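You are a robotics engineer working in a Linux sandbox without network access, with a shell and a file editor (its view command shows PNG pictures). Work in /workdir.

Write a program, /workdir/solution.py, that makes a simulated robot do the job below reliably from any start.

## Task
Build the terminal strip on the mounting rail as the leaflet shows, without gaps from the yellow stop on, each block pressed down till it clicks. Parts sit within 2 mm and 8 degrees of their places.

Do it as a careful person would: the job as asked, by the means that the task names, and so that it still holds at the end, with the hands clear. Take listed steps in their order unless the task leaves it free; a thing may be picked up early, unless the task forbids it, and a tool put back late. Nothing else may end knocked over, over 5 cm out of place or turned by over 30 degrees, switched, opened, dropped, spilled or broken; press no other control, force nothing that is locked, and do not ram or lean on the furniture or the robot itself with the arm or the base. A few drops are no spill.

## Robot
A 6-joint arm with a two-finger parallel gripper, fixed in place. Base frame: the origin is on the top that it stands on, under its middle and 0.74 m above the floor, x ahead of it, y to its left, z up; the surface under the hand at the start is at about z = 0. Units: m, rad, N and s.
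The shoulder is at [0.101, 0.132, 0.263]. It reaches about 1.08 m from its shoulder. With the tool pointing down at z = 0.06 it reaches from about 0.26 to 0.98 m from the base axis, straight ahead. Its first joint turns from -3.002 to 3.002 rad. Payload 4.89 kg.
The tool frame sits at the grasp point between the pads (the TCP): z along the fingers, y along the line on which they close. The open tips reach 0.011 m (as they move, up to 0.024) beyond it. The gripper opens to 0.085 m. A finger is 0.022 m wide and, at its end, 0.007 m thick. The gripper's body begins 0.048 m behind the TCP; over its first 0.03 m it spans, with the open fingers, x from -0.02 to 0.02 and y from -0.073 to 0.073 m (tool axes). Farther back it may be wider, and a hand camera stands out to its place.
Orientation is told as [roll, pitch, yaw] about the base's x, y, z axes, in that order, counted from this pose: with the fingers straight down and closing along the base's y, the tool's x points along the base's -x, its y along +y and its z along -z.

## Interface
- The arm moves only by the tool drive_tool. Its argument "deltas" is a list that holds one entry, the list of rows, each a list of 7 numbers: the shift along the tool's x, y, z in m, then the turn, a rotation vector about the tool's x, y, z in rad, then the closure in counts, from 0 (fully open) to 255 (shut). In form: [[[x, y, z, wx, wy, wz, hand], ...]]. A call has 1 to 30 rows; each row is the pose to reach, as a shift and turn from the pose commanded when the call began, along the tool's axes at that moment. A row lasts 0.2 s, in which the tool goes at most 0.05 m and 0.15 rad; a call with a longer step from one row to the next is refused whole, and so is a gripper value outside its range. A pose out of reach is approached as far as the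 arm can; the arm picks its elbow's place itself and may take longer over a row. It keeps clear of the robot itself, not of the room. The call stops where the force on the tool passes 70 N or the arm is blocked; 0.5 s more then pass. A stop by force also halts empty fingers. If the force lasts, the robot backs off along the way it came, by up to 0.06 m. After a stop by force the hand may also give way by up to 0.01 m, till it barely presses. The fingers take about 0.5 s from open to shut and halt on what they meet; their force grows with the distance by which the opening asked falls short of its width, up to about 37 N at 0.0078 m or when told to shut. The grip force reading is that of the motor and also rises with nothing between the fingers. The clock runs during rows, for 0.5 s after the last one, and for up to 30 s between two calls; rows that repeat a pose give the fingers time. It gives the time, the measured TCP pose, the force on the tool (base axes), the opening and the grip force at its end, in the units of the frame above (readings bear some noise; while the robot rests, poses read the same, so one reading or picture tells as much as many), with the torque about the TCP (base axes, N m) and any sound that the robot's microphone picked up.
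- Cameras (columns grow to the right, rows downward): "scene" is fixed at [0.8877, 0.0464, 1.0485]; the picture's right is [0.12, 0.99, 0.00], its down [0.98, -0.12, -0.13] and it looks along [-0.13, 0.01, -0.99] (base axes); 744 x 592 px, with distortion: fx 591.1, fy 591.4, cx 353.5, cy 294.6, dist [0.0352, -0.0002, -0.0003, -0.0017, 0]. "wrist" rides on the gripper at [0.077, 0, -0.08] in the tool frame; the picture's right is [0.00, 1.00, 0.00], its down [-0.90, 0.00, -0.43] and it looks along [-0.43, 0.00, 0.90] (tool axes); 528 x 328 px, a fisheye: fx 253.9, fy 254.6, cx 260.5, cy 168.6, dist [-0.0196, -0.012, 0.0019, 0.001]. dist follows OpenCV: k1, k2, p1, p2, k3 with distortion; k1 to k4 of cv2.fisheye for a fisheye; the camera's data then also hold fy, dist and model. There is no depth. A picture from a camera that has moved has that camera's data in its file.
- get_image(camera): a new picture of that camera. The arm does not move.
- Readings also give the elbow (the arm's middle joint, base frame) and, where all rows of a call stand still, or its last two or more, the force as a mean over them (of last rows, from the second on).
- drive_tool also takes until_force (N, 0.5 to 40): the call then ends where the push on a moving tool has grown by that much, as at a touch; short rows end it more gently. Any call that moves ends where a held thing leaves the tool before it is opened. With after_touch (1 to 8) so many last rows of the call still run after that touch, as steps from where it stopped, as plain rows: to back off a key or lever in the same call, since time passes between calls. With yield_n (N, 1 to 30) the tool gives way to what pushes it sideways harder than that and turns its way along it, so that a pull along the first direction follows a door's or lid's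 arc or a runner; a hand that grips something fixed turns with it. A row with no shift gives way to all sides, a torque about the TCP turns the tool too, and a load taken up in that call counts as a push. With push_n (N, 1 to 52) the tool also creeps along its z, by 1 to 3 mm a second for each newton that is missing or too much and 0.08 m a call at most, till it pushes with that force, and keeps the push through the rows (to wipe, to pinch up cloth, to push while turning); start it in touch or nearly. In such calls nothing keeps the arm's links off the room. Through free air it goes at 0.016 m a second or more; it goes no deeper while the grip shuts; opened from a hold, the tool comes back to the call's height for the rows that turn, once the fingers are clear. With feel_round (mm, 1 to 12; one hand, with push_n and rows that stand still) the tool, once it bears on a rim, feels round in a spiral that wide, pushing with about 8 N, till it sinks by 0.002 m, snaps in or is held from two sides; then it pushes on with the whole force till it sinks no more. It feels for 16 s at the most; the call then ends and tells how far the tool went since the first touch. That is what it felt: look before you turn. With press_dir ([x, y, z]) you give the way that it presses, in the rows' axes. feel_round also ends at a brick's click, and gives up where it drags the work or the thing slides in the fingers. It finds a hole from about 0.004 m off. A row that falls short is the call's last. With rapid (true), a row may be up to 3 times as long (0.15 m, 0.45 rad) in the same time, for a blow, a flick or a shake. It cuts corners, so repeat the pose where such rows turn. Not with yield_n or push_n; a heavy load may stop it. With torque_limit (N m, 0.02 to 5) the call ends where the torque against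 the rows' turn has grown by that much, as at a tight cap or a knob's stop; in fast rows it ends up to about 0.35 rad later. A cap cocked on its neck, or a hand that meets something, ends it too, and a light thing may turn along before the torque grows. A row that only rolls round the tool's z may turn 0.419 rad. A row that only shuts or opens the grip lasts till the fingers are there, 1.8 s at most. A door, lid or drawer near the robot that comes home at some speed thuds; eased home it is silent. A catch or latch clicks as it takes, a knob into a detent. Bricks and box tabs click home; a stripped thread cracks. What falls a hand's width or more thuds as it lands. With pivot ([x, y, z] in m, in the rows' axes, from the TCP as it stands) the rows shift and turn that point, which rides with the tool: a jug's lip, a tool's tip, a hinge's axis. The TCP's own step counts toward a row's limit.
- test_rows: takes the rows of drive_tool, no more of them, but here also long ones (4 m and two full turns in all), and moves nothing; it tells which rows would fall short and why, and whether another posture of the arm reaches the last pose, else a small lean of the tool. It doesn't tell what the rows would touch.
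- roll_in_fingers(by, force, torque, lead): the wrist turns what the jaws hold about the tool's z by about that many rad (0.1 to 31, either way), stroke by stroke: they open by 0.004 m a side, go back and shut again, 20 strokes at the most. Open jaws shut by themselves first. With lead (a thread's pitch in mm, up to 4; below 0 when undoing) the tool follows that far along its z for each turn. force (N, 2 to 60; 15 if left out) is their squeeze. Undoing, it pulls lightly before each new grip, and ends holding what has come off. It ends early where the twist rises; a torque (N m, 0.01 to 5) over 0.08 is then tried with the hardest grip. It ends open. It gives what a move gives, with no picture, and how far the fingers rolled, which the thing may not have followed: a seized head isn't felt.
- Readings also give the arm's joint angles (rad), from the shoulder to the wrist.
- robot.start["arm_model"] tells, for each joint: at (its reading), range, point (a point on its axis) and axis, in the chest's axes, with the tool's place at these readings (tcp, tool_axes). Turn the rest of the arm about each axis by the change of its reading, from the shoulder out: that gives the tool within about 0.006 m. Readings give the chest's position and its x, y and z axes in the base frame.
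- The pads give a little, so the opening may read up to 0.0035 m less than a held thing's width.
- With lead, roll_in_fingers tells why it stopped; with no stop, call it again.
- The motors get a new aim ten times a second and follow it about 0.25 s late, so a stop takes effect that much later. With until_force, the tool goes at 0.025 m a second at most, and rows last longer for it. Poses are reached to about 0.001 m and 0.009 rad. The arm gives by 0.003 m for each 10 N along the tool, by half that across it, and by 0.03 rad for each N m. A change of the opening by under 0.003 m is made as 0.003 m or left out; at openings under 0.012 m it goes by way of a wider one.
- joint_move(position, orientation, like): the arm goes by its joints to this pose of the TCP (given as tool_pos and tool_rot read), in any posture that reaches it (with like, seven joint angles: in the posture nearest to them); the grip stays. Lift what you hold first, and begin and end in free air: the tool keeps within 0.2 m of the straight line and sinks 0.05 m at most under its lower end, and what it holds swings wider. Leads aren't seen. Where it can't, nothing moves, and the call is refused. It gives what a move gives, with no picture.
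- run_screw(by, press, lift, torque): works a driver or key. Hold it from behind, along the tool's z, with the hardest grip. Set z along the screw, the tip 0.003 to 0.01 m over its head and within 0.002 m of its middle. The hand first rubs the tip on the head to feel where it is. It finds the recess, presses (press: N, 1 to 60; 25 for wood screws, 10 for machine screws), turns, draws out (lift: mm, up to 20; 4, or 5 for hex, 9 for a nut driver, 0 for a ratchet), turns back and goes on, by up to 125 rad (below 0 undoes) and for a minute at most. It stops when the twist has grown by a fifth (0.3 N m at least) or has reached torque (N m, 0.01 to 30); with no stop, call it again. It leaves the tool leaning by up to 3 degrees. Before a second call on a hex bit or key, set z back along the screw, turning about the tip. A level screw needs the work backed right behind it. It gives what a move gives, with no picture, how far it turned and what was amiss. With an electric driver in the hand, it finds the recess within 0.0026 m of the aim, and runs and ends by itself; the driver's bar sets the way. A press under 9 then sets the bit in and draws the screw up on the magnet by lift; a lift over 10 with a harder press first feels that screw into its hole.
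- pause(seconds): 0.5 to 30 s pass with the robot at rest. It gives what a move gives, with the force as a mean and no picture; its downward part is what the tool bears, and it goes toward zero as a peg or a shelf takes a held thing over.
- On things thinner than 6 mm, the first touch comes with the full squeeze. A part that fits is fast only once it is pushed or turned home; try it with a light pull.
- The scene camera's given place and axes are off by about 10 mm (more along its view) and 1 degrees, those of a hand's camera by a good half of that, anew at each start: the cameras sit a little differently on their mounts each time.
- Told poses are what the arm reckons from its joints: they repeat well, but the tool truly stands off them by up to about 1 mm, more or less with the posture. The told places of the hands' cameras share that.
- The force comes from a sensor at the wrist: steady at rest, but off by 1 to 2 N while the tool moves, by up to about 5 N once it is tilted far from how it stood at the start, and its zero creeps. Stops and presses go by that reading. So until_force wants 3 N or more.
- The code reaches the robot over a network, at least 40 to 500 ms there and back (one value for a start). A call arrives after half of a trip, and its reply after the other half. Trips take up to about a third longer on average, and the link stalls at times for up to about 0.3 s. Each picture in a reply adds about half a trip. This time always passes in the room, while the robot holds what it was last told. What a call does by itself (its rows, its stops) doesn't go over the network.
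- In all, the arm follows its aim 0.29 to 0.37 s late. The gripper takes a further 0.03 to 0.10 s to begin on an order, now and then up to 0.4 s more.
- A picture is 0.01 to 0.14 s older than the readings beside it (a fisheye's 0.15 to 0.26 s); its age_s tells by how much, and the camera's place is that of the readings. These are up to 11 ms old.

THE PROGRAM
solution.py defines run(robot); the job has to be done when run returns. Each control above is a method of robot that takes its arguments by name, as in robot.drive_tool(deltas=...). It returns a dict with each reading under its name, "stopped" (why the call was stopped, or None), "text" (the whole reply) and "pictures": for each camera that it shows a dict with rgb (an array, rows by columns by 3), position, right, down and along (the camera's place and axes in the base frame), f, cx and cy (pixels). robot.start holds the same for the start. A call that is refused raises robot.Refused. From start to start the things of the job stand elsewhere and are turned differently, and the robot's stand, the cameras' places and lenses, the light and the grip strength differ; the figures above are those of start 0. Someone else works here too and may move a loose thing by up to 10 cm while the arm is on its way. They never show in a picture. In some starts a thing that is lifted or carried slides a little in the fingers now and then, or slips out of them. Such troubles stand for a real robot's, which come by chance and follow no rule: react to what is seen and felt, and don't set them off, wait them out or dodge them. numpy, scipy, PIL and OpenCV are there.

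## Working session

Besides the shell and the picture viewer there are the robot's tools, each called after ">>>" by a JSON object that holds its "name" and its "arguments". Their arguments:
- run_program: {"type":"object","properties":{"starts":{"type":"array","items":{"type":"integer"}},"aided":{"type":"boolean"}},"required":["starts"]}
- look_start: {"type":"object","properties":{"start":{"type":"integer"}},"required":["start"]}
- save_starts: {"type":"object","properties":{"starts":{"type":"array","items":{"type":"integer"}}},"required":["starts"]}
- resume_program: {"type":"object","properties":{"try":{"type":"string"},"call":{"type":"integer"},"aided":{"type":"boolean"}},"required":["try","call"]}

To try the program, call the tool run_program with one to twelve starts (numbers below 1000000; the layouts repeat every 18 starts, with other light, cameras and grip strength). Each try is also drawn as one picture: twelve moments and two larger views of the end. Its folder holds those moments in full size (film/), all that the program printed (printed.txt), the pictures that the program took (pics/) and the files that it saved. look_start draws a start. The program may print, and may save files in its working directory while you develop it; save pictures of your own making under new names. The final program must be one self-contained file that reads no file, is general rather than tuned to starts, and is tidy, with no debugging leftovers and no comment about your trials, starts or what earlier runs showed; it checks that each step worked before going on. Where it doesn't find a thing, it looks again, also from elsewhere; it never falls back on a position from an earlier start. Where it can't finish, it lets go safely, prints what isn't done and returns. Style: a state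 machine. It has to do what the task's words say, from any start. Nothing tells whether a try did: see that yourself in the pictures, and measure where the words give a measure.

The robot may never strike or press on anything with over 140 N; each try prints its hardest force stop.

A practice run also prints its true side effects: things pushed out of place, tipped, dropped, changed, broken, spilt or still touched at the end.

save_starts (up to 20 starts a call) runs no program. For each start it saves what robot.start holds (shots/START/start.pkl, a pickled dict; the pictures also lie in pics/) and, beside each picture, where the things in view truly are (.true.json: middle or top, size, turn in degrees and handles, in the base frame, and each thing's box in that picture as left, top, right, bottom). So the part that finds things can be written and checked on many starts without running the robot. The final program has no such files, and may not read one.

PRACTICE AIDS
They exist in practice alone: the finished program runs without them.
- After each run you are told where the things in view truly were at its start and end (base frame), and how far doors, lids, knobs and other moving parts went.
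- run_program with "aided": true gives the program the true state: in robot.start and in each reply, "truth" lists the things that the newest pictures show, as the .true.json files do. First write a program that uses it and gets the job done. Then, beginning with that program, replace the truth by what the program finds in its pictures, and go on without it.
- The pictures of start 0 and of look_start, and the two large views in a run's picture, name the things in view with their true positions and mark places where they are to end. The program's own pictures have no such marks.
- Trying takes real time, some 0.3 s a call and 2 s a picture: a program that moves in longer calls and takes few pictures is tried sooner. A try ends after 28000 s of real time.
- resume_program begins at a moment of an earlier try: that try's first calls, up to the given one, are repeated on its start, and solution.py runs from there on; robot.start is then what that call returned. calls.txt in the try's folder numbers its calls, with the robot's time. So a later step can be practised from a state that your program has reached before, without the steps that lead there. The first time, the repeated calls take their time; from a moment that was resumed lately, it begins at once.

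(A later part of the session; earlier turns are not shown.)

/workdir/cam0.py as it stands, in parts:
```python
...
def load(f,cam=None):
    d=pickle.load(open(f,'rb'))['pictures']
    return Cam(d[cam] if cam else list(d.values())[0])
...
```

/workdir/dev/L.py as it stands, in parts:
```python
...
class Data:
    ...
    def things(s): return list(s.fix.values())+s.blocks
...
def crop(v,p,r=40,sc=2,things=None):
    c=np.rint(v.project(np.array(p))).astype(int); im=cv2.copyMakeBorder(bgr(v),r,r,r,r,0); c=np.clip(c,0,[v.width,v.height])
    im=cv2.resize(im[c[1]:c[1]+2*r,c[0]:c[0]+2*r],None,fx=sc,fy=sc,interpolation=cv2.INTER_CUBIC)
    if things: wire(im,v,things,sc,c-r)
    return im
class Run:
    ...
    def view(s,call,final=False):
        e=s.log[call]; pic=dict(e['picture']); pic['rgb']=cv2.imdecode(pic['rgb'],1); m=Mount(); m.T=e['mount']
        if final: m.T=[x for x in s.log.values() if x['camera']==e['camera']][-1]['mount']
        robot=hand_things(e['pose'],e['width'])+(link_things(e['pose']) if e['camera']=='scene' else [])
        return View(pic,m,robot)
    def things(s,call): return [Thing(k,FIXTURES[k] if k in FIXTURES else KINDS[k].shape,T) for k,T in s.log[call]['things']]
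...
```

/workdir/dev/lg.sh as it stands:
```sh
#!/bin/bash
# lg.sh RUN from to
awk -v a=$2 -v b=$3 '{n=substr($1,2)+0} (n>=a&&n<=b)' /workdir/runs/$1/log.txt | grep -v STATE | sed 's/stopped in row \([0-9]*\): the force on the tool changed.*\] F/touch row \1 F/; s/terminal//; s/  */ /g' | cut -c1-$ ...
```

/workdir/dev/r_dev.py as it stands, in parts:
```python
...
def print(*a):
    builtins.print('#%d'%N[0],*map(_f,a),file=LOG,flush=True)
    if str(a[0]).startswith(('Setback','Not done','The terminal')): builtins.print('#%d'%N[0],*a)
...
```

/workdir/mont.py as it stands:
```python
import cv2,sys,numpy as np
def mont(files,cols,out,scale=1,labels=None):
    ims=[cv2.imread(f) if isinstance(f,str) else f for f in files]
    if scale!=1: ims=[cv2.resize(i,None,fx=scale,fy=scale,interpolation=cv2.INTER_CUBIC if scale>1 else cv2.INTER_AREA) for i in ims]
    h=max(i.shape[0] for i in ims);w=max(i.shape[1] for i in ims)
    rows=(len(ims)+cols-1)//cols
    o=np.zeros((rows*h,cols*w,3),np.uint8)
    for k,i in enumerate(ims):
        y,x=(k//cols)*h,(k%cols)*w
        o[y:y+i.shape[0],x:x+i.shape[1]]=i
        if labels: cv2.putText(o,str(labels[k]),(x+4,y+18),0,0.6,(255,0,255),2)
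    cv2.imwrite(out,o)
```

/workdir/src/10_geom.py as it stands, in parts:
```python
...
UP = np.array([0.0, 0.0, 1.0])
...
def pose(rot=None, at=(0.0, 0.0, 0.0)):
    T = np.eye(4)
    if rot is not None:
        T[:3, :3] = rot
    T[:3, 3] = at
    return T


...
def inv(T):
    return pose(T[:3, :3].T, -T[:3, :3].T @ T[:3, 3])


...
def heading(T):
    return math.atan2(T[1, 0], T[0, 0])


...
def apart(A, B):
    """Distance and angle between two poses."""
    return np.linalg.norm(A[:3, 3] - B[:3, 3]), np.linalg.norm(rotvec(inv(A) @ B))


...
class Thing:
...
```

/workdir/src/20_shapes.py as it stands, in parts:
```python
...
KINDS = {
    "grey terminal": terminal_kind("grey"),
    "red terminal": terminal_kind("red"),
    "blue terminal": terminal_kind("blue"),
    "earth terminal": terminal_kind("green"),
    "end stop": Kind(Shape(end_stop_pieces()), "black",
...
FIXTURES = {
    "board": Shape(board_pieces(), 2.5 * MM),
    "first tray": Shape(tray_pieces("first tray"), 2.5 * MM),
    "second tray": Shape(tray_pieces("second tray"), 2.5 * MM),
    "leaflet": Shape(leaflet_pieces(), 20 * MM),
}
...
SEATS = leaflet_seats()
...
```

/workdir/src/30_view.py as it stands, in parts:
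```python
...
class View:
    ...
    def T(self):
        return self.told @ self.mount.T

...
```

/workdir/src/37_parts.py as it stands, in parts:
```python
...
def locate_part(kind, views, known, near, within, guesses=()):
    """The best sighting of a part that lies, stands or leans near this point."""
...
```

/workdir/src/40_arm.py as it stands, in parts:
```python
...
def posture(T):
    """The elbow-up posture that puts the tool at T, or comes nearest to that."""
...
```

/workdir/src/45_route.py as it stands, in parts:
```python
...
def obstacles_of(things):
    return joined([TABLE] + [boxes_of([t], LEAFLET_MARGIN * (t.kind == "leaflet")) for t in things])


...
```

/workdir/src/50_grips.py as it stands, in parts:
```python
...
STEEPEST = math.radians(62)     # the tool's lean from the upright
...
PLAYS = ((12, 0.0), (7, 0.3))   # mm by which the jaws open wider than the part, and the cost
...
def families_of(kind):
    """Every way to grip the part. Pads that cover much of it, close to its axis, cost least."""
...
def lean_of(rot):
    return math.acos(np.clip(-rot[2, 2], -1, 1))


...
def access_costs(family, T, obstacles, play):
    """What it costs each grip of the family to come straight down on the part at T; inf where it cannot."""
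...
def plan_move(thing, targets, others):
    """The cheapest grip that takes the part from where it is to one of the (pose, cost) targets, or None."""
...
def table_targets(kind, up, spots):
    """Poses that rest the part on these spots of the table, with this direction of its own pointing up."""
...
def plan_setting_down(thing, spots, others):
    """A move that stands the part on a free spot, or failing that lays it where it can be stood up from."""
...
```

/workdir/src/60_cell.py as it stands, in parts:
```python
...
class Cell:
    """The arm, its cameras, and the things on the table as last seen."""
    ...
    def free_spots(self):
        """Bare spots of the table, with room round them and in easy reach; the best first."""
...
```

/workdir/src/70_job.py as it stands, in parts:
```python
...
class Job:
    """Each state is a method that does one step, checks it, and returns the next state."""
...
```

```bash
cd /workdir; cat src/30_view.py src/35_fit.py
```

```text
# ------------------------------------------------------------------ pictures


class Mount:
    """The small correction of a camera's told pose, in the camera's own frame."""

    def __init__(self):
        self.T = np.eye(4)


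class View:
    """A picture with its camera. Colours are scaled so that the table has its usual colour."""

    def __init__(self, picture, mount, robot=()):
        axes = np.array([picture["right"], picture["down"], picture["along"]], float).T
        self.told = pose(Rotation.from_matrix(axes).as_matrix(), picture["position"])
        self.mount, self.robot = mount, list(robot)
        self.fisheye = picture["model"] == "fisheye"
        self.K = np.array([[picture["f"], 0, picture["cx"]], [0, picture["fy"], picture["cy"]], [0, 0, 1]])
        self.dist = np.array(picture["dist"], float)
        raw = np.asarray(picture["rgb"], np.float32)
        self.height, self.width = raw.shape[:2]
        self.valid = np.zeros(raw.shape[:2], bool)
        self.valid[4:-4, 4:-4] = True
        if self.fisheye:
            rows, columns = np.indices(raw.shape[:2])
            self.valid &= np.hypot(columns - self.K[0, 2], rows - self.K[1, 2]) < 0.93 * self.K[0, 0]
        self.rgb = raw * (np.array(PAINTS["table"]) / self.table_colour(raw)).astype(np.float32)

    def table_colour(self, raw):
        """The commonest bright, warm colour."""
        pixels = raw[self.valid][::7]
        pixels = pixels[pixels.sum(1) > 200]
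        if len(pixels) < 50:
            return np.array(PAINTS["table"], float)
        hues = tint(pixels)[:, :2]
        warm = (np.abs(hues - tint(PAINTS["table"])[:2]) < 0.06).all(1)
        if warm.sum() > 50:
            pixels, hues = pixels[warm], hues[warm]
        tries = hues[::max(1, len(hues) // 60)]
        near = np.linalg.norm(hues[None] - tries[:, None], axis=2) < 0.012
        return np.median(pixels[near[near.sum(1).argmax()]], axis=0)

    @property
    def T(self):
        return self.told @ self.mount.T

    @property
    def eye(self):
        return self.T[:3, 3]

    def project(self, points):
        T = self.T
        x, y, z = np.moveaxis((np.asarray(points, float) - T[:3, 3]) @ T[:3, :3], -1, 0)
        if self.fisheye:
            r = np.hypot(x, y) + 1e-12
            angle = np.minimum(np.arctan2(r, z), 1.4)
            scale = angle * np.polyval([*self.dist[::-1], 1], angle ** 2) / r
            a, b = x * scale, y * scale
        else:
            x, y = (np.clip(c / np.maximum(z, 1e-3), -3, 3) for c in (x, y))
            k1, k2, p1, p2, k3 = self.dist
            r2 = x * x + y * y
            scale = 1 + r2 * (k1 + r2 * (k2 + r2 * k3))
            a = x * scale + 2 * p1 * x * y + p2 * (r2 + 2 * x * x)
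            b = y * scale + p1 * (r2 + 2 * y * y) + 2 * p2 * x * y
        return np.stack([self.K[0, 0] * a + self.K[0, 2], self.K[1, 1] * b + self.K[1, 2]], -1)

    def rays(self, pixels):
        pixels = np.asarray(pixels, float).reshape(-1, 1, 2)
        undistort = cv2.fisheye.undistortPoints if self.fisheye else cv2.undistortPoints
        flat = undistort(pixels, self.K, self.dist).reshape(-1, 2)
        return unit(np.c_[flat, np.ones(len(flat))] @ self.T[:3, :3].T)

    def at_height(self, pixels, z):
        rays = self.rays(pixels)
        return self.eye + rays * ((z - self.eye[2]) / np.minimum(rays[:, 2], -0.05))[:, None]

    def index(self, pixels):
        """Rows and columns of these pixels, held inside the picture."""
        return (np.clip(np.rint(pixels[..., 1]), 0, self.height - 1).astype(int),
                np.clip(np.rint(pixels[..., 0]), 0, self.width - 1).astype(int))

    def shows(self, pixels):
        return self.valid[self.index(pixels)]

    def own_rays(self):
        """The rays of all pixels, in the camera's frame."""
        pixels = np.indices((self.height, self.width))[::-1].reshape(2, -1).T
        return (self.rays(pixels) @ self.T[:3, :3]).reshape(self.height, self.width, 3)

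    def rendered(self, things, window=np.s_[:, :]):
        """What each pixel of the window should show of these things and the robot."""
        rays = self.own_rays[window]
        hits = cast(things + self.robot, self.eye, rays.reshape(-1, 3) @ self.T[:3, :3].T)
        return Hits(*(field.reshape(*rays.shape[:2], *field.shape[1:]) for field in hits))

    def pixel_size(self, point):
        return np.linalg.norm(point - self.eye) / self.K[0, 0]


def tint(rgb):
    """Two hue coordinates, which shade hardly changes, and the log of the brightness."""
    rgb = np.asarray(rgb, np.float32)
    total = rgb.sum(-1) + 60
    return np.stack([(rgb[..., 0] - rgb[..., 1]) / total, (rgb[..., 1] - rgb[..., 2]) / total, np.log(total)], -1)


# Lights, each a factor on the paint's colour and the share of the table's colour that the face mirrors.
LEVEL_LIGHTS = ((1.0, 0), (0.72, 0))
UPRIGHT_LIGHTS = ((0.72, 0), (np.array([0.75, 0.71, 0.64]), 0), (SIDE_LIGHT, 0), (0.7 * SIDE_LIGHT, 0), (0.5, 0),
                  (SIDE_LIGHT, 0.08), (SIDE_LIGHT, 0.2))


def mismatch(tints, colour, lights=LEVEL_LIGHTS + UPRIGHT_LIGHTS):
    """How unlike the colour these tints are under the best of the lights, in squared spreads."""
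    best = np.inf
    for light, gloss in lights:
        want = tint(np.array(colour) * light + np.array(PAINTS["table"]) * gloss)
        spread = 0.007 + 0.2 * max(0, np.linalg.norm(want[:2]) - 0.05) + 0.012 * max(0, 6.2 - want[2])
        best = np.minimum(best, (((tints - want) / np.array([spread, spread, 0.2], np.float32)) ** 2).sum(-1))
    return best


def likeness(rgb, paint):
    """From 0 to 1, how much these colours look like the paint."""
    return np.exp(-mismatch(tint(rgb), PAINTS[paint]) / 6)


def peaks(field, radius, count, least):
    """The highest local maxima of a picture-sized field, as pixels."""
    size = 2 * max(1, int(radius)) + 1
    rows, columns = np.nonzero((field >= cv2.dilate(field, np.ones((size, size), np.uint8))) & (field > least))
    order = np.argsort(-field[rows, columns])[:count]
    return np.c_[columns, rows][order].astype(float)


# ------------------------------------------- finding the board, trays and leaflet

# Patches of colour from which a search starts: point (mm), paint and radius (mm).
ANCHORS = {
    "board": [((-71, 0, 43), "yellow", 8), ((0, 30, 8), "board", 10)],
    "first tray": [((66, 48, 40), "blue", 8), ((22, -48, 40), "red", 8)],
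    "second tray": [((22, 48, 40), "blue", 8), ((-22, -48, 40), "orange", 6)],
    "leaflet": [((131, 22, 39), "ink", 22), ((-20, 22, 39), "ink", 22), ((-153, 113, 196), "ink", 12)],
}


def contrast_space(rgb):
    have = tint(rgb)
    return have * np.array([4, 4, 1], np.float32)


@functools.lru_cache(maxsize=None)
def probe_of(name, blur):
    """Points on and round a fixture as seen from above, with their colours blurred by so many mm."""
    things = stocked(name, np.eye(4))
    shape = things[0].shape
    rim = 0 if name == "leaflet" else 0.014
    xs, ys = (np.arange(shape.low[a] - rim, shape.high[a] + rim, 2 * MM) for a in (0, 1))
    grid = np.stack(np.meshgrid(xs, ys, [0.0]), -1).reshape(-1, 3)
    eye = shape.middle + 30 * UP
    rays = unit(grid - eye)
    hits = cast(things, eye, rays)
    blurred = cv2.GaussianBlur(hits.colour.reshape(len(ys), len(xs), 3), (0, 0), blur / 2).reshape(-1, 3)
    keep = []
    for colour in np.unique(hits.colour, axis=0):
        rows = np.flatnonzero((hits.colour == colour).all(1) & ((hits.thing >= 0) | (rim > 0)))
        keep += list(np.random.default_rng(0).permutation(rows)[:int(1.3 * len(rows) ** 0.55)])
    return (eye + rays * hits.far[:, None])[keep], contrast_space(blurred[keep])


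def correlate(view, picture, valid, probe, places):
    """How well the probe's colours match the picture with the fixture at each (x, y, yaw)."""
    points, colours = probe
    c, s = np.cos(places[:, 2:]), np.sin(places[:, 2:])
    world = np.stack([places[:, :1] + c * points[:, 0] - s * points[:, 1],
                      places[:, 1:2] + s * points[:, 0] + c * points[:, 1],
                      np.broadcast_to(points[:, 2], (len(places), len(points)))], -1)
    index = view.index(view.project(world))
    seen = valid[index][..., None].astype(np.float32)
    count = seen.sum(1, keepdims=True) + 1e-3
    have, want = (seen * (v - (v * seen).sum(1, keepdims=True) / count) for v in (picture[index], colours))
    norm = np.sqrt(((have ** 2).sum((1, 2)) + 0.01 * len(points)) * (want ** 2).sum((1, 2))) + 1e-6
    return (have * want).sum((1, 2)) / norm * (count[:, 0, 0] / len(points)) ** 0.35


def leaders(scores, features, count):
    """The best-scoring rows, leaving out any that lies within 1 of a better one in its features."""
    order = np.argsort(-scores)
    chosen = []
    while len(order) and len(chosen) < count:
        chosen.append(order[0])
        order = order[np.linalg.norm(features[order] - features[order[0]], axis=1) > 1]
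    return chosen


def anchored_places(view, valid, name):
    """Places (x, y, yaw) that put one of the fixture's anchors on a patch of its colour."""
    pixel = view.eye[2] / view.K[0, 0]
    yaws = np.radians(np.arange(0, 360, 7.5))
    places = [np.zeros((1, 3))]
    for point, paint, radius in ANCHORS[name]:
        x, y, z = np.array(point) * MM
        field = cv2.GaussianBlur((likeness(view.rgb, paint) * valid).astype(np.float32), (0, 0),
                                 0.7 * radius * MM / pixel)
        for spot in peaks(field, 2 * radius * MM / pixel, 14, 0.03):
            at = view.at_height(spot, z)[0]
            places.append(np.c_[at[0] - x * np.cos(yaws) + y * np.sin(yaws),
                                at[1] - x * np.sin(yaws) - y * np.cos(yaws), yaws])
    return np.vstack(places)


def search_fixture(view, name, others=(), near=None):
    """The best pose of a fixture in one picture, and its score (1 is perfect).

    What the other things cover is left out; near is a rough pose, if one is known.
    """
    valid = view.valid & (view.rendered(list(others)).thing < 0)
    random = np.random.default_rng(0)
    if near is None:
        places = anchored_places(view, valid, name)
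    else:
        places = [*near[:2, 3], heading(near)] + random.uniform(-1, 1, (1500, 3)) * [0.05, 0.05, 0.15]
    pixel = view.eye[2] / view.K[0, 0]
    for blur, keep, spread in ((7, 30, 10), (5, 16, 6), (4, 10, 4), (3, 6, 3), (2, 3, 2), (1.5, 2, 1), (1.5, 1, 0)):
        picture = contrast_space(cv2.GaussianBlur(view.rgb, (0, 0), max(0.6, blur * MM / pixel)))
        scores = correlate(view, picture, valid, probe_of(name, blur), places)
        features = np.c_[places[:, :2] / 0.02, np.cos(places[:, 2]) / 0.2, np.sin(places[:, 2]) / 0.2]
        best = places[leaders(scores, features, keep)]
        jitter = random.normal(size=(60, len(best), 3)) * spread * np.array([MM, MM, 0.007])
        places = np.vstack([best, (best + jitter).reshape(-1, 3)])
    x, y, yaw = best[0]
    return shift(x, y) @ turn(0, 0, yaw), float(scores.max())
# ------------------------------------------------------ fitting poses to edges

# Edge points of a thing (in its own frame) and the lines on which a view shows them.
Marks = namedtuple("Marks", "view thing points pixels normals weights")


def expected_edges(view, thing, others, margin=1.5):
    """The thing's edge points that this view should show as a clean step in colour."""
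    points = carry(thing.T, thing.shape.points)
    pixels = view.project(points)
    along = view.project(points + 1e-4 * thing.shape.tangents @ thing.T[:3, :3].T) - pixels
    rows = np.flatnonzero(view.shows(pixels) & (np.linalg.norm(along, axis=1) > 0.3e-4 / view.pixel_size(thing.middle)))
    if len(rows) == 0:
        return rows, pixels[rows], pixels[rows], np.zeros((0, 3))
    pixels, normals = pixels[rows], unit(along[rows]) @ np.array([[0, 1], [-1, 0]])
    beside = pixels + normals * np.array([-margin, -0.15, 0.15, margin])[:, None, None]
    hits = cast([thing] + others + view.robot, view.eye, view.rays(beside))
    colours, far = shaded(hits).reshape(4, -1, 3), hits.far.reshape(4, -1)
    behind = far[1:3] - np.linalg.norm(points[rows] - view.eye, axis=1)
    slack = 0.4 * MM + 0.6 * view.pixel_size(thing.middle)
    steps = colours[2] - colours[1]
    size = np.linalg.norm(steps, axis=1)
    clutter = np.linalg.norm(colours[0] - colours[1], axis=1) + np.linalg.norm(colours[3] - colours[2], axis=1)
    on_robot = (hits.thing.reshape(4, -1) > len(others)).any(0)
    good = (np.abs(behind.min(0)) < slack) & (size > 22) & (clutter < 0.35 * size) & ~on_robot
    return rows[good], pixels[good], normals[good], steps[good]


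def find_edges(view, thing, others, reach):
    """Looks up to reach pixels to either side of each expected edge point for its step."""
    rows, pixels, normals, steps = expected_edges(view, thing, others)
    if len(rows) == 0:
        return Marks(view, thing, steps, pixels, normals, np.zeros(0))
    offsets = np.arange(-reach - 1.5, reach + 1.51, 0.5)
    across = pixels[:, None] + normals[:, None] * offsets[:, None]
    along = normals[:, None, ::-1] * [1, -1]
    profile = sum(cv2.remap(view.rgb, (across + k * along).astype(np.float32), None, cv2.INTER_CUBIC)
                  for k in (-1, 0, 1)) / 3
    rise = np.einsum("nkc,nc->nk", profile[:, 3:] - profile[:, :-3], unit(steps))
    at = (offsets[3:] + offsets[:-3])[1:-1] / 2
    before, middle, after = rise[:, :-2], rise[:, 1:-1], rise[:, 2:]
    scores = middle * np.exp(-0.5 * (at / reach) ** 2) * ((middle >= before) & (middle >= after))
    best = np.arange(len(rows)), scores.argmax(1)
    bend = np.minimum(before[best] - 2 * middle[best] + after[best], -1e-6)
    offset = at[best[1]] + np.clip(0.25 * (before[best] - after[best]) / bend, -0.25, 0.25)
    weights = np.where(scores[best] > 0, np.clip((middle[best] - 5) / 20, 0, 1), 0)
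    return Marks(view, thing, thing.shape.points[rows], pixels + normals * offset[:, None], normals, weights)


def misses(marks):
    """By how many pixels each edge point misses its line."""
    return ((marks.view.project(carry(marks.thing.T, marks.points)) - marks.pixels) * marks.normals).sum(1)


def vouched(marks, thing):
    """The marks that fit their own picture, handed over to another estimate of the same thing."""
    return marks._replace(thing=thing, weights=marks.weights / (1 + (misses(marks) / 0.6) ** 2))


def edge_support(all_marks, tolerance=1.0):
    """The share of the expected edge points that are found where they should be."""
    found = sum((m.weights * np.exp(-0.5 * (misses(m) / tolerance) ** 2)).sum() for m in all_marks)
    return found / (sum(len(m.weights) for m in all_marks) + 5)


class Freedom:
    """Things that move as one, or a camera's mount, and how far they may stray (mm and rad)."""

    def __init__(self, members, shifts, turns, axes=None):
        self.members = members
        self.spread = np.r_[np.broadcast_to(shifts, 3) * MM, np.broadcast_to(turns, 3)]
        self.axes = np.eye(3) if axes is None else axes
        self.strayed = np.zeros(6)

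    def slopes(self, marks, points, gradients):
        """How the marks' misses change with this freedom's six coordinates."""
        if marks.thing in self.members:
            origin, axes, sign = self.members[0].middle, self.axes, 1
        elif marks.view.mount in self.members:
            origin, axes, sign = marks.view.eye, marks.view.T[:3, :3], -1
        else:
            return np.zeros((len(points), 6))
        return sign * np.c_[gradients @ axes, np.cross(points - origin, gradients) @ axes]

    def move(self, twist):
        self.strayed += twist
        first = self.members[0]
        if isinstance(first, Mount):
            first.T = first.T @ shift(*twist[:3]) @ turn(*twist[3:])
            return
        change = shift(*(first.middle + self.axes @ twist[:3])) @ turn(*self.axes @ twist[3:]) @ shift(*-first.middle)
        for thing in self.members:
            thing.T = change @ thing.T


def adjust(all_marks, freedoms, reach, finest=0.4):
    """Moves the freedoms so that the edge points fall on their lines, disregarding strays."""
    all_marks = [m for m in all_marks if len(m.weights)]
    if not all_marks:
        return
    slopes = []
    for marks in all_marks:
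        points = carry(marks.thing.T, marks.points)
        nearby = marks.view.project(points + 1e-5 * np.eye(3)[:, None]) - marks.view.project(points)
        gradients = (nearby * marks.normals).sum(2).T / 1e-5
        slopes.append(np.hstack([f.slopes(marks, points, gradients) for f in freedoms]))
    spread = np.concatenate([f.spread for f in freedoms])
    strayed = np.concatenate([f.strayed for f in freedoms]) / spread
    slopes, miss = np.vstack(slopes) * spread, np.concatenate([misses(m) for m in all_marks])
    weights = np.concatenate([m.weights for m in all_marks])
    change = np.zeros(len(spread))
    for k in range(10):
        trust = weights / (1 + ((miss + slopes @ change) / max(finest, 0.6 * reach * 0.75 ** k)) ** 2)
        change = -np.linalg.solve(slopes.T @ (slopes * trust[:, None]) + np.eye(len(spread)),
                                  slopes.T @ (trust * miss) + strayed)
    for freedom, twist in zip(freedoms, (change * spread).reshape(-1, 6)):
        freedom.move(twist)


def fit(views, freedom, others, reaches):
    """Fits things that move as one to the edges in these views; returns the last edges found."""
    things = freedom.members
    for reach in reaches:
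        marks = [find_edges(view, thing, [t for t in things if t is not thing] + others, reach)
                 for view in views for thing in things]
        adjust(marks, [freedom], reach)
    return marks
```

```bash
cd /workdir; dev/lg.sh 020_start6 290 322; echo ------; dev/lg.sh 020_start7 345 380
```

```text
#291 INHAND blue [ 0.2 0.7 -0.2] tilt 0 0
#291 held blue [ 0.001 -0. 1.234] 0.879 0.857 0.622
#295 reply 569 ["touch row 12 F [-1.1, -0.1, 0.6] w 0.0279
#295 sunk [-0.14 0.19 0.85] [ 0.2 -0.2 1.53] False
#296 push 4 [-1.54 -1.51 9.35] [ 0.2 -0.4 1.33] False
#297 push 6.5 [-2.24 -0.91 13.25] [ 0.402 -0.104 1.229] False
#298 reply 573 ['heard: snap'] F [-6.0, 2.1, 18.0] w 0.0279
#298 push 9 [-5.04 2.39 18.25] [ 0.202 -0.304 0.129] True
#304 inspect earth [-0.565 -0.017 -0.004] 0.00482 0.000984 0.797 0.754
#304 plan earth 28.4 [ 4.24 0. 60.58] 0.263 0.262 2.98 [ 0.703 -0.222 0.021] 1
#307 gripped 27.9 [0.16 0.33 0.9 ]
#311 DROPPED earth [ 0.831 -0.304 0.155]
#311 Setback: the earth is not between the jaws
#315 TRUTH earth [0.847, -0.383, 0.031] -57 90
#315 TRUTH end stop [0.817, -0.379, 0.03] -54 8
#315 hint green 0.289 [ 0.822 -0.358 0.072]
#317 glimpse earth [ 0.846 -0.376 0.038] 0.000127 0.555 0.389 []
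#319 examined earth [ 0.847 -0.382 0.03 ] [0.761 0.648 0.009] 0.00179 0.812 0.848
#319 Setback: there is no way to take the earth 
#322 hint green 0.557 [ 0.836 -0.39 0.032]
------
#346 gripped 28.1 [-0.05 -0.05 0.97]
#350 INHAND end stop [ 0.4 0.1 -0.5] tilt 1 0
#350 held end stop [-0. -0. 0.15] 0.928 0.624 0.741
#354 reply 705 ["touch row 11 F [-0.5, -0.4, 0.7] w 0.0281
#354 sunk [-0.15 -0.22 1.04] [-0.042 0.037 0.779] False
#355 push 4 [-2.35 1.28 9.44] [-0.042 -0.063 0.579] False
#356 push 6.5 [-2.35 2.38 13.54] [ 0.058 -0.263 0.479] False
#357 reply 708 ['heard: snap'] F [-6.1, 5.3, 18.4] w 0.0281
#357 push 9 [-5.75 5.48 18.74] [-0.142 -0.063 -0.321] True
#364 inspect jumper [-0.392 -0.03 -0.001] 0.000129 0.000167 0.807 0.82
#364 plan jumper 7.8 [-1.9 0. 40.92] 0.00187 0.00211 1.17 [ 0.562 -0.41 0.057] 1
#367 gripped 8.2 [0.18 0. 0.68]
#369 reply 733 ['stopped in row 4: the held thing left the tool; the commanded pose is now the measured one'] F [0.0, -0.3, -0.1] w 0
#369 Setback: the jumper is not between the jaws
#373 TRUTH jumper bridge [0.16, -0.446, 0.014] -143 180
#373 plug 12 [0. 0. 0.] 0 0 0 0
#373 hint red 0.442 [ 0.164 -0.443 0.009]
#375 glimpse jumper [ 0.154 -0.448 0.014] 7.1e-05 0.625 0.567 []
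#377 examined jumper [ 0.16 -0.446 0.014] [-0.001 -0.001 -1. ] 0.000212 0.503 0.717
#379 inspect jumper [ 0.723 -0.79 -0.016] 0.069 0.000161 0.886 0.829
#379 plan jumper 7.8 [ 4. 0. 43.22] 0.26 0.262 2.28 [ 0.562 -0.41 0.057] 1
```

```bash
cd /workdir; dev/lg.sh 020_start7 380 408; echo; tail -5 runs/020_start7/log.txt | cut -c1-200; cat runs/020_start7/printed.txt | tail -25 | cut -c1-200
```

```text
#382 gripped 8.2 [-0.06 0.12 0.28]
#386 INHAND jumper bridge [-0.7 0.4 0.6] tilt 1 0
#386 held jumper [-0.064 0. 0.241] 0.444 0.0607 0.426
#388 reply 774 ["touch row 17 F [0.1, -0.1, 0.8] w 0.0082
#388 sunk [ 0.49 -0.34 1.3 ] [ 0.223 -0.31 0.6 ] False
#389 pressed [ 0.69 -1.04 7. ] [ 0.423 -0.11 0.5 ]
#396 TRUTH jumper bridge [0.562, -0.41, 0.072] 0 0
#396 plug 12 [-0.426 0.193 -0.001] 0.0214 8.17e-05 0.301 0.746
#396 Setback: there is no way to take the jumper
#399 plug 13 [0. 0. 0.] 0 0 0 0
#399 hint red 0.538 [ 0.156 -0.448 0.008]
#401 glimpse jumper [ 0.161 -0.446 0.014] 0.00013 0.496 0.703 []
#403 examined jumper [ 0.16 -0.446 0.014] [-0.001 0.001 -1. ] 0.000246 0.491 0.683
#403 Setback: there is no way to take the jumper
#406 plug 13 [0. 0. 0.] 0 0 0 0
#406 hint red 0.557 [ 0.159 -0.445 0.008]
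#408 glimpse jumper [ 0.16 -0.446 0.014] 0.000119 0.466 0.667 []

#536 STATE choose
#536 Setback: there is no way to take the jumper
#536 STATE give_up
#538 Not done. Still to be fitted: jumper, white marker, yellow marker.
#538 cpu 146
#185 Setback: the partition plate is not between the jaws
#259 Setback: the blue terminal is not between the jaws
#369 Setback: the jumper is not between the jaws
#396 Setback: there is no way to take the jumper
#403 Setback: there is no way to take the jumper
#410 Setback: there is no way to take the jumper
#417 Setback: there is no way to take the jumper
#424 Setback: there is no way to take the jumper
#431 Setback: there is no way to take the jumper
#438 Setback: there is no way to take the jumper
#445 Setback: there is no way to take the jumper
#452 Setback: there is no way to take the jumper
#459 Setback: there is no way to take the jumper
#466 Setback: there is no way to take the jumper
#473 Setback: there is no way to take the jumper
#480 Setback: there is no way to take the jumper
#487 Setback: there is no way to take the jumper
#494 Setback: there is no way to take the jumper
#501 Setback: there is no way to take the jumper
#508 Setback: there is no way to take the jumper
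#515 Setback: there is no way to take the jumper
#522 Setback: there is no way to take the jumper
#529 Setback: there is no way to take the jumper
#536 Setback: there is no way to take the jumper
#538 Not done. Still to be fitted: jumper, white marker, yellow marker.
```

```bash
cd /workdir; cat > dev/t.py <<'EOF'
from L import *
ims=[]
R=Run('020_start6')
for c in (317,319): ims.append(crop(R.view(c),[0.847,-0.383,0.03],110,2))
R=Run('020_start7')
print(list(R.log)[-30:])
for c in [c for c in R.log if c>385][:4][1:3]: ims.append(crop(R.view(c),[0.16,-0.446,0.014],110,2))
cv2.imwrite('v/a.png',np.hstack(ims))
EOF
python dev/t.py
```

```text
[469, 471, 473, 476, 478, 480, 483, 485, 487, 490, 492, 494, 497, 499, 501, 504, 506, 508, 511, 513, 515, 518, 520, 522, 525, 527, 529, 532, 534, 536]
```

View /workdir/v/a.png

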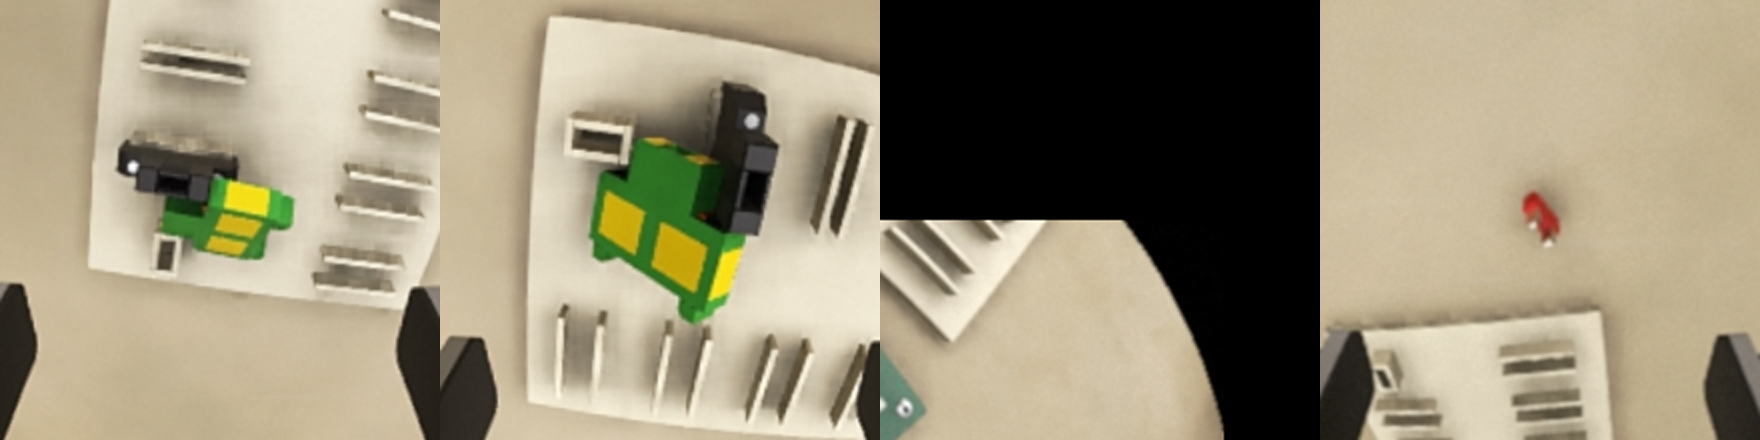

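```bash
cd /workdir; cat > dev/t_noway.py <<'EOF'
from L import *
def desc(p,T):
    if p is None: return 'NONE'
    g=inv(p.hold); return f"w{p.width} o{p.opening} tcp {g[:3,3]*1e3} lean {np.degrees(lean_of((T@g)[:3,:3])):.0f}/{np.degrees(lean_of((p.target@g)[:3,:3])):.0f} cost {p.cost:.1f} up {p.target[2,:3]}"
def fake_job(R,call):
    j=Job.__new__(Job); c=Cell.__new__(Cell); j.cell=c
    th=R.things(call); c.fixtures={t.kind:t for t in th if t.kind in FIXTURES}; c.built={}; c.loose=[]; c.held=None
    B=c.fixtures['board'].T
    for t in th:
        if t.kind in FIXTURES: continue
        k=[i for i,s in enumerate(SEATS) if s.kind==t.kind and apart(B@s.T,t.T)[0]<1e-4]
        if k: c.built[k[0]]=t
        else: c.loose.append(t)
    c.overview=R.view([k for k,e in R.log.items() if e['camera']=='scene' and k<=call][-1],True)
    return j
if __name__=='__main__':
  for name,c0,c1,kind,p in (('020_start7',401,403,'jumper',[0.16,-0.446,0.014]),('020_start6',317,319,'earth terminal',[0.847,-0.383,0.03])):
    R=Run(name); j=fake_job(R,c1); c=j.cell
    part=locate_part(kind,[R.view(c0),R.view(c1)],c.things(),np.array(p),0.02).thing; c.loose.append(part)
    pickle.dump((part.kind,part.T),open(f'v/{name}.part','wb'))
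    others=c.things(without=part); obs=obstacles_of(others); spots=c.free_spots(); print('spots',spots,'seat',j.seat, part.T)
    for f in families_of(kind):
        tk=np.array([f.costs+access_costs(f,part.T,obs,pl) for pl,_ in PLAYS])
        rot=part.T[:3,:3]@f.rot
        if lean_of(rot)<STEEPEST: print(f.width,f.rot[:,2],'lean %.0f'%np.degrees(lean_of(rot)),'spare %.2f'%posture(pose(rot,part.middle)).spare,'%.1f'%tk.min())
    print(desc(plan_setting_down(part,spots,others),part.T))
EOF
python dev/t_noway.py
```

```text
spots [[ 0.55 -0.29  0.  ]
 [ 0.15 -0.67  0.  ]] seat 13 [[-0.81 -0.59 -0.    0.16]
 [-0.59  0.81  0.   -0.45]
 [ 0.    0.   -1.    0.03]
 [ 0.    0.    0.    1.  ]]
7.8 [0. 0. 1.] lean 0 spare 0.27 1.0
7.8 [0. 0. 1.] lean 0 spare 0.27 1.0
7.8 [0.26 0.   0.97] lean 15 spare 0.02 1.6
7.8 [0.26 0.   0.97] lean 15 spare 0.02 1.6
7.8 [0.5  0.   0.87] lean 30 spare -0.21 inf
7.8 [0.5  0.   0.87] lean 30 spare -0.21 inf
7.8 [0.71 0.   0.71] lean 45 spare -0.40 inf
7.8 [0.71 0.   0.71] lean 45 spare -0.40 inf
7.8 [0.87 0.   0.5 ] lean 60 spare -0.60 inf
7.8 [0.87 0.   0.5 ] lean 60 spare -0.60 inf
7.8 [-0.87  0.    0.5 ] lean 60 spare 0.14 inf
7.8 [-0.87  0.    0.5 ] lean 60 spare 0.65 3.9
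7.8 [-0.71  0.    0.71] lean 45 spare 0.29 2.9
7.8 [-0.71  0.    0.71] lean 45 spare 0.68 2.8
7.8 [-0.5   0.    0.87] lean 30 spare 0.44 2.3
7.8 [-0.5   0.    0.87] lean 30 spare 0.55 2.3
7.8 [-0.26  0.    0.97] lean 15 spare 0.44 1.7
7.8 [-0.26  0.    0.97] lean 15 spare 0.44 1.7
21.8 [0. 0. 1.] lean 0 spare 0.27 2.7
21.8 [0. 0. 1.] lean 0 spare 0.27 2.7
21.8 [0.   0.26 0.97] lean 15 spare 0.42 3.2
21.8 [0.   0.26 0.97] lean 15 spare 0.53 3.2
21.8 [0.   0.5  0.87] lean 30 spare 0.31 3.7
21.8 [0.   0.5  0.87] lean 30 spare 0.72 3.7
21.8 [0.   0.71 0.71] lean 45 spare 0.20 inf
21.8 [0.   0.71 0.71] lean 45 spare 0.79 4.2
21.8 [0.   0.87 0.5 ] lean 60 spare 0.07 inf
21.8 [0.   0.87 0.5 ] lean 60 spare 0.73 inf
21.8 [ 0.   -0.87  0.5 ] lean 60 spare -1.28 inf
21.8 [ 0.   -0.87  0.5 ] lean 60 spare -1.28 inf
21.8 [ 0.   -0.71  0.71] lean 45 spare -0.93 inf
21.8 [ 0.   -0.71  0.71] lean 45 spare -0.93 inf
21.8 [ 0.   -0.5   0.87] lean 30 spare -0.51 inf
21.8 [ 0.   -0.5   0.87] lean 30 spare -0.51 inf
21.8 [ 0.   -0.26  0.97] lean 15 spare -0.10 inf
21.8 [ 0.   -0.26  0.97] lean 15 spare -0.10 inf
NONE
spots [[ 0.57 -0.42  0.  ]
 [ 0.45 -0.4   0.  ]] seat 10 [[ 0.49 -0.41 -0.76  0.86]
 [-0.46  0.62 -0.63 -0.37]
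 [ 0.74  0.67  0.11  0.03]
 [ 0.    0.    0.    1.  ]]
28.4 [-0.71  0.   -0.71] lean 53 spare -0.27 inf
28.4 [-0.71  0.   -0.71] lean 53 spare -0.27 inf
28.4 [-0.87  0.   -0.5 ] lean 46 spare -0.27 inf
28.4 [-0.87  0.   -0.5 ] lean 46 spare -0.27 inf
28.4 [-0.97  0.   -0.26] lean 42 spare -0.27 inf
28.4 [-0.97  0.   -0.26] lean 42 spare -0.27 inf
28.4 [-1.  0. -0.] lean 43 spare -0.27 inf
28.4 [-1.  0. -0.] lean 43 spare -0.27 inf
28.4 [-0.97  0.    0.26] lean 47 spare -0.27 inf
28.4 [-0.97  0.    0.26] lean 47 spare -0.27 inf
28.4 [-0.87  0.    0.5 ] lean 54 spare -0.27 inf
28.4 [-0.87  0.    0.5 ] lean 54 spare -0.27 inf
56 [-0.71  0.   -0.71] lean 53 spare -0.27 inf
56 [-0.71  0.   -0.71] lean 53 spare -0.27 inf
56 [-0.87  0.   -0.5 ] lean 46 spare -0.27 inf
56 [-0.87  0.   -0.5 ] lean 46 spare -0.27 inf
56 [-0.97  0.   -0.26] lean 42 spare -0.27 inf
56 [-0.97  0.   -0.26] lean 42 spare -0.27 inf
56 [-1.  0. -0.] lean 43 spare -0.27 inf
56 [-1.  0. -0.] lean 43 spare -0.27 inf
56 [-0.97  0.    0.26] lean 47 spare -0.27 inf
56 [-0.97  0.    0.26] lean 47 spare -0.27 inf
56 [-0.87  0.    0.5 ] lean 54 spare -0.27 inf
56 [-0.87  0.    0.5 ] lean 54 spare -0.27 inf
11.8 [ 0.   -0.71 -0.71] lean 57 spare -0.25 inf
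11.8 [ 0.   -0.71 -0.71] lean 57 spare -0.25 inf
11.8 [ 0.   -0.87 -0.5 ] lean 51 spare -0.28 inf
11.8 [ 0.   -0.87 -0.5 ] lean 51 spare -0.28 inf
11.8 [ 0.   -0.97 -0.26] lean 48 spare -0.24 inf
11.8 [ 0.   -0.97 -0.26] lean 48 spare -0.24 inf
NONE
```

```bash
cd /workdir; cat > dev/t.py <<'EOF'
from t_noway import *
name='020_start7'; R=Run(name); j=fake_job(R,403); c=j.cell
k,T=pickle.load(open(f'v/{name}.part','rb')); part=Thing(k,KINDS[k].shape,T); c.loose.append(part)
others=c.things(without=part); obs=obstacles_of(others); spots=c.free_spots()
upright=table_targets(k,UP,spots)
for up in ((1, 0, 0), (-1, 0, 0), (0, 1, 0), (0, -1, 0)):
    for T,_ in table_targets(k,np.array(up,float),spots[:1]):
        on=plan_move(Thing(k,part.shape,T),upright[:8],others)
        p=plan_move(part,[(T,0)],others)
        print(up,'%.0f'%np.degrees(heading(T)),desc(on,T),'|',desc(p,part.T))
EOF
python dev/t.py
```

```text
(1, 0, 0) 0 NONE | w7.8 o19.8 tcp [17.79  0.    0.43] lean 45/45 cost 5.3 up [1. 0. 0.]
(1, 0, 0) 45 w7.8 o19.8 tcp [23.43  0.   32.11] lean 30/60 cost 5.3 up [0. 0. 1.] | NONE
(1, 0, 0) 90 NONE | NONE
(1, 0, 0) 135 NONE | NONE
(1, 0, 0) 180 w7.8 o19.8 tcp [17.44  0.   30.51] lean 45/45 cost 4.6 up [0. 0. 1.] | NONE
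(1, 0, 0) -135 NONE | w7.8 o19.8 tcp [24.12  0.   -1.  ] lean 60/30 cost 6.9 up [1. 0. 0.]
(1, 0, 0) -90 NONE | NONE
(1, 0, 0) -45 NONE | NONE
(-1, 0, 0) 0 w7.8 o19.8 tcp [-17.24   0.    30.51] lean 45/45 cost 4.6 up [0. 0. 1.] | NONE
(-1, 0, 0) 45 NONE | NONE
(-1, 0, 0) 90 NONE | NONE
(-1, 0, 0) 135 NONE | NONE
(-1, 0, 0) 180 NONE | NONE
(-1, 0, 0) -135 w7.8 o19.8 tcp [-23.23   0.    32.11] lean 30/60 cost 5.3 up [0. 0. 1.] | NONE
(-1, 0, 0) -90 NONE | NONE
(-1, 0, 0) -45 NONE | NONE
(0, 1, 0) 0 NONE | NONE
(0, 1, 0) 45 NONE | NONE
(0, 1, 0) 90 w21.8 o33.8 tcp [ 0.   21.93 30.05] lean 45/45 cost 7.1 up [0. 0. 1.] | NONE
(0, 1, 0) 135 NONE | NONE
(0, 1, 0) 180 NONE | NONE
(0, 1, 0) -135 NONE | NONE
(0, 1, 0) -90 NONE | NONE
(0, 1, 0) -45 NONE | NONE
(0, -1, 0) 0 NONE | NONE
(0, -1, 0) 45 NONE | NONE
(0, -1, 0) 90 NONE | NONE
(0, -1, 0) 135 NONE | NONE
(0, -1, 0) 180 NONE | NONE
(0, -1, 0) -135 NONE | NONE
(0, -1, 0) -90 w21.8 o33.8 tcp [  0.   -22.79  31.11] lean 45/45 cost 7.2 up [0. 0. 1.] | NONE
(0, -1, 0) -45 NONE | NONE
```

```bash
cd /workdir; dev/lg.sh 020_start12 150 212 140; echo ...; dev/lg.sh 020_start12 325 352 140
```

```text
#151 inspect grey [0.77 0.126 0.002] 0.0184 0.000639 0.835 0.449
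#151 plan grey 28.4 [21.48 0. 54.85] 0.785 0.787 5.35 [ 0.628 -0.31 0.022] 1
#154 gripped 28.1 [-0.93 0.11 -0.14]
#158 DROPPED grey [ 0.632 -0.327 0.148]
#158 Setback: the grey is not between the jaws
#162 TRUTH grey [0.514, -0.484, 0.028] 149 90
#162 hint grey 0.272 [ 0.537 -0.219 0.028]
#164 glimpse grey [ 0.539 -0.212 0.038] 1.11e-05 -0.052 0.185 []
#164 hint grey 0.188 [ 0.503 -0.486 0.015]
#166 glimpse grey [ 0.515 -0.484 0.028] 0.000772 0.539 0.844 []
#168 examined grey [ 0.515 -0.484 0.028] [ 0.001 1. -0.002] 0.00101 0.603 0.737
#168 plan grey 11.8 [ 0. 10.96 55.38] 0.787 0.785 13.8 [ 0.37 -0.59 0. ] 1
#171 gripped 12 [-0.04 0.53 0.6 ]
#174 reply 366 ['stopped in row 7: the held thing left the tool; the commanded pose is now the measured one'] F [0.6, -0.6, -0.2] w 0
#174 Setback: the move was stopped: stopped in row 7: the held thing left the tool; the commanded pose is now the measured one
#178 TRUTH grey [0.557, -0.406, 0.026] 138 131
#178 hint grey 0.229 [ 0.581 -0.387 0.014]
#180 glimpse grey [ 0.556 -0.407 0.028] 9e-05 0.787 0.275 []
#182 examined grey [ 0.557 -0.406 0.024] [ 0.004 0.729 -0.685] 0.000339 0.803 0.439
#182 plan grey 11.8 [ 0. 16.55 27.5 ] 0.754 0 16.7 [ 0.406 -0.57 0.028] 2.22e-16
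#185 gripped 12 [ 0.26 -0.41 0.53]
#188 reply 399 ['heard: thud', 'stopped in row 19: the held thing left the tool; the commanded pose is now the measured one'] F [0.3, -0.4, 
#188 Setback: the move was stopped: stopped in row 19: the held thing left the tool; the commanded pose is now the measured one
#192 TRUTH grey [0.567, -0.569, 0.006] 120 90
#192 hint grey 0.485 [ 0.561 -0.562 0.016]
#194 glimpse grey [ 0.568 -0.568 0.006] 0.000804 0.794 0.527 []
#196 examined grey [ 0.567 -0.569 0.006] [ 1. -0. 0.] 0.00173 0.795 0.552
#196 plan grey 28.4 [21.22 0. 46.75] 0.000119 0 15.6 [ 0.435 -0.57 0.006] 2.22e-16
#199 gripped 28.1 [-0.6 0.4 1.94]
#203 INHAND grey [-0.5 -0.2 0.2] tilt 90 90
#203 held grey [-0. 0.001 -0.105] 0.757 0.706 0.545
#205 reply 437 ["touch row 8 F [0.1, -0.2, 1.3] w 0.0281
#205 sunk [0.15 0.44 1.44] [ 0.018 -0.023 0.059] False
#210 TRUTH grey [0.411, -0.569, 0.006] 180 90
#210 inspect grey [1.293 0.339 0.002] 0.00121 0.000593 0.811 0.434
#210 plan grey 28.4 [21.48 0. 54.85] 0.785 0.787 5.35 [ 0.628 -0.31 0.022] 1
...
#328 TRUTH red [0.69, -0.184, 0.026] 1 131
#328 hint red 0.609 [ 0.696 -0.179 0.018]
#330 glimpse red [ 0.689 -0.184 0.027] 0.000633 0.936 0.613 []
#332 examined red [ 0.69 -0.183 0.025] [ 0.006 0.738 -0.675] 0.000863 0.956 0.659
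#332 plan red 11.8 [ 0. 16.55 15.5 ] 0.741 0 17 [ 0.406 -0.57 0.028] 2.22e-16
#335 gripped 12 [ 0.19 -0.55 0.53]
#339 reply 683 ['heard: thud', 'stopped in row 9: the held thing left the tool; the commanded pose is now the measured one'] F [0.5, 0.0, -0
#339 Setback: the move was stopped: stopped in row 9: the held thing left the tool; the commanded pose is now the measured one
#343 TRUTH red [0.544, -0.482, 0.006] -170 90
#343 hint red 0.524 [ 0.542 -0.486 0.023]
#345 glimpse red [ 0.545 -0.482 0.006] 0.0019 0.933 0.854 []
#347 examined red [ 0.545 -0.482 0.006] [1. 0.001 0.001] 0.00348 0.948 0.804
#347 plan red 28.4 [21.48 0. 54.85] 0.784 0.787 5.35 [ 0.668 -0.31 0.021] 1
#350 gripped 28.1 [-0.13 -0.48 0.58]
```

```bash
cd /workdir; dev/lg.sh 020_start1 150 186 140; echo ...; dev/lg.sh 020_start1 268 298 140; echo ...; dev/lg.sh 020_start1 590 640 140
```

```text
#151 glimpse earth [0.695 0.593 0.017] 0.00102 0.911 0.703 []
#153 examined earth [0.695 0.592 0.017] [ 0.906 -0.423 -0.007] 0.00193 0.883 0.73
#155 inspect earth [ 0.431 0.303 -0.025] 0.00716 0.00103 0.717 0.789
#155 plan earth 28.4 [-13.67 0. 57.85] 0.262 0.263 2.98 [0.531 0.404 0.022] 1
#158 gripped 28.1 [0.24 0.19 0.72]
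#163 INHAND earth [-0.3 0.5 3.7] tilt 2 0
#163 held earth [ 0.43 -0. 1.61] 0.892 0.744 0.679
#167 reply 322 ["touch row 4 F [-2.0, -1.4, -0.2] w 0.0281
#167 sunk [-1.8 -1.7 -0.7] [-0.94 -0.77 9.77] False
#168 push 4 [-7.3 -8.4 5.5] [-1.14 -1.17 8.57] False
#169 push 6.5 [-8.4 -8.7 5.9] [-1.14 -0.67 6.37] False
#170 push 9 [-7.2 -5.9 6.1] [-1.04 -0.97 4.27] False
#171 push 11.5 [-8.8 -6.4 10.8] [-1.04 -1.07 4.17] False
#172 push 14 [-10.5 -7.6 17.1] [-1.04 -1.07 3.97] False
#172 Setback: the earth did not click
#175 INHAND earth [ 1.2 -0.2 3.5] tilt 2 0
#175 held earth [0.82 0. 3.05] 0.948 0.827 0.71
#179 reply 339 ["touch row 10 F [0.8, 0.9, -0.6] w 0.0281
#179 sunk [ 0.83 0.34 -0.94] [-0.3 -0.33 1.71] False
#180 push 4 [-2.37 -1.76 5.96] [-0.304 -0.327 1.213] False
#181 push 6.5 [-3.87 -2.46 11.56] [-0.304 -0.327 0.613] False
#182 push 9 [-5.27 -2.96 15.76] [-0.404 -0.427 0.513] False
#183 reply 343 ['heard: snap'] F [-6.2, -3.1, 19.1] w 0.0281
#183 push 11.5 [-6.17 -3.66 18.76] [-0.504 -0.427 -0.287] True
...
#269 glimpse red [0.256 0.496 0.025] 0.000997 0.82 0.788 []
#271 examined red [0.256 0.496 0.025] [0.001 0.001 1. ] 0.00149 0.803 0.825
#271 plan red 28.4 [ 7.1 0. 59.62] 0.00119 0.00272 1.64 [0.511 0.384 0.022] 1
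#274 gripped 28.1 [-0.09 -0.33 1.37]
#278 INHAND red [ 0.7 -0.3 0.6] tilt 0 0
#278 held red [-0. -0. 2.32] 0.662 0.729 0.454
#282 reply 524 ["touch row 3 F [-0.2, 0.5, -0.8] w 0.0281
#282 sunk [-0.1 -0.07 -0.33] [-0.38 -0.31 12.37] False
#283 push 4 [-3.7 -1.87 1.67] [-0.48 -0.51 8.77] False
#284 push 6.5 [-2.2 -2.67 2.97] [-0.38 -0.41 7.27] False
#285 push 9 [-2.2 -3.27 2.87] [-0.28 -0.31 4.77] False
#286 push 11.5 [-2. -3.37 2.87] [-0.48 -0.31 1.97] False
#287 push 14 [-3.3 -3.87 7.67] [-0.378 -0.506 1.067] False
#287 Setback: the red did not click
#290 INHAND red [ 0.1 -0.3 -0.2] tilt 0 0
#290 held red [-0. -0. 1.94] 0.735 0.729 0.526
#294 reply 540 ["touch row 11 F [0.0, 0.7, 0.4] w 0.0281
#294 sunk [ 0.2 -0.14 0.86] [-0.142 -0.069 1.069] False
#295 push 4 [-1.6 -0.74 9.86] [0.058 0.331 0.969] False
#296 push 6.5 [-3.7 -2.74 14.96] [0.258 0.331 0.869] False
#297 reply 544 ['heard: snap'] F [-5.4, -2.7, 19.4] w 0.0281
#297 push 9 [-5.2 -3.54 19.86] [-0.042 0.131 0.069] True
...
#590 TRUTH jumper bridge [0.651, 0.326, 0.014] 135 0
#590 inspect jumper [ 0.441 0.966 -0.015] 0.00522 0.000167 0.807 0.823
#590 plan jumper 7.8 [ 0.1 0. 40.92] 0.00219 0.00272 1.02 [0.498 0.371 0.058] 1
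#593 gripped 8.2 [0.32 0.26 0.3 ]
#597 INHAND jumper bridge [-0.6 -0.3 0.1] tilt 1 0
#597 held jumper [ 0. -0. 0.374] 0.434 0.246 0.36
#599 reply 1.19e+03 ["touch row 17 F [0.1, 0.4, 0.4] w 0.0082
#599 sunk [-0.17 0.3 1.11] [ 0.276 0.3 -0.026] False
#600 pressed [-1.57 -0.7 8.31] [ 0.376 0.4 -0.126]
#606 TRUTH jumper bridge [0.498, 0.371, 0.072] 45 0
#606 plug 13 [-0.09 1.243 0.009] 0.0018 0.000173 0.846 0.743
#608 inspect white marker [-0.007 0.113 -0. ] 0.00884 0.000239 0.68 0.666
#608 plan white marker 9 [ 0. -0. 46.44] 0.000419 0.00272 1.29 [0.565 0.438 0.053] 1
#611 gripped 9.4 [ 0.17 -0.11 0.69]
#615 INHAND white group marker [0.2 1. 0. ] tilt 1 0
#615 held white marker [ 0. -0. 1.59] 0.447 0.262 0.378
#617 reply 1.22e+03 ["touch row 17 F [0.6, 0.3, 0.2] w 0.0094
#617 sunk [ 0.27 -0.1 0.76] [ 0.258 0.051 -0.15 ] False
#618 pressed [-1.63 -1.9 7.26] [ 0.158 -0.149 -0.25 ]
#625 TRUTH white group marker [0.565, 0.437, 0.067] -135 0
#625 plug 14 [-0.093 0.958 -0. ] 0.00257 0.000265 0.59 0.745
#627 inspect yellow marker [11.15 5. 0.01] 0.0108 1.89e-06 0.146 0.0662
#627 Setback: the yellow marker is not where it was
#630 plug 15 [ 3.19 2.99 -0. ] 0.0473 0 -0.625 0.114
#630 hint yellow 0.579 [0.415 0.528 0.012]
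#632 glimpse yellow marker [0.41 0.525 0.005] 0.000669 0.949 0.869 []
#634 examined yellow marker [0.41 0.525 0.004] [1. 0.001 0. ] 0.00131 0.953 0.839
#634 plan yellow marker 38 [22.58 0. 31.05] 0.785 0.784 7.4 [0.477 0.35 0.053] 1
#637 gripped 37.8 [ 0.61 -0.23 0.69]
```

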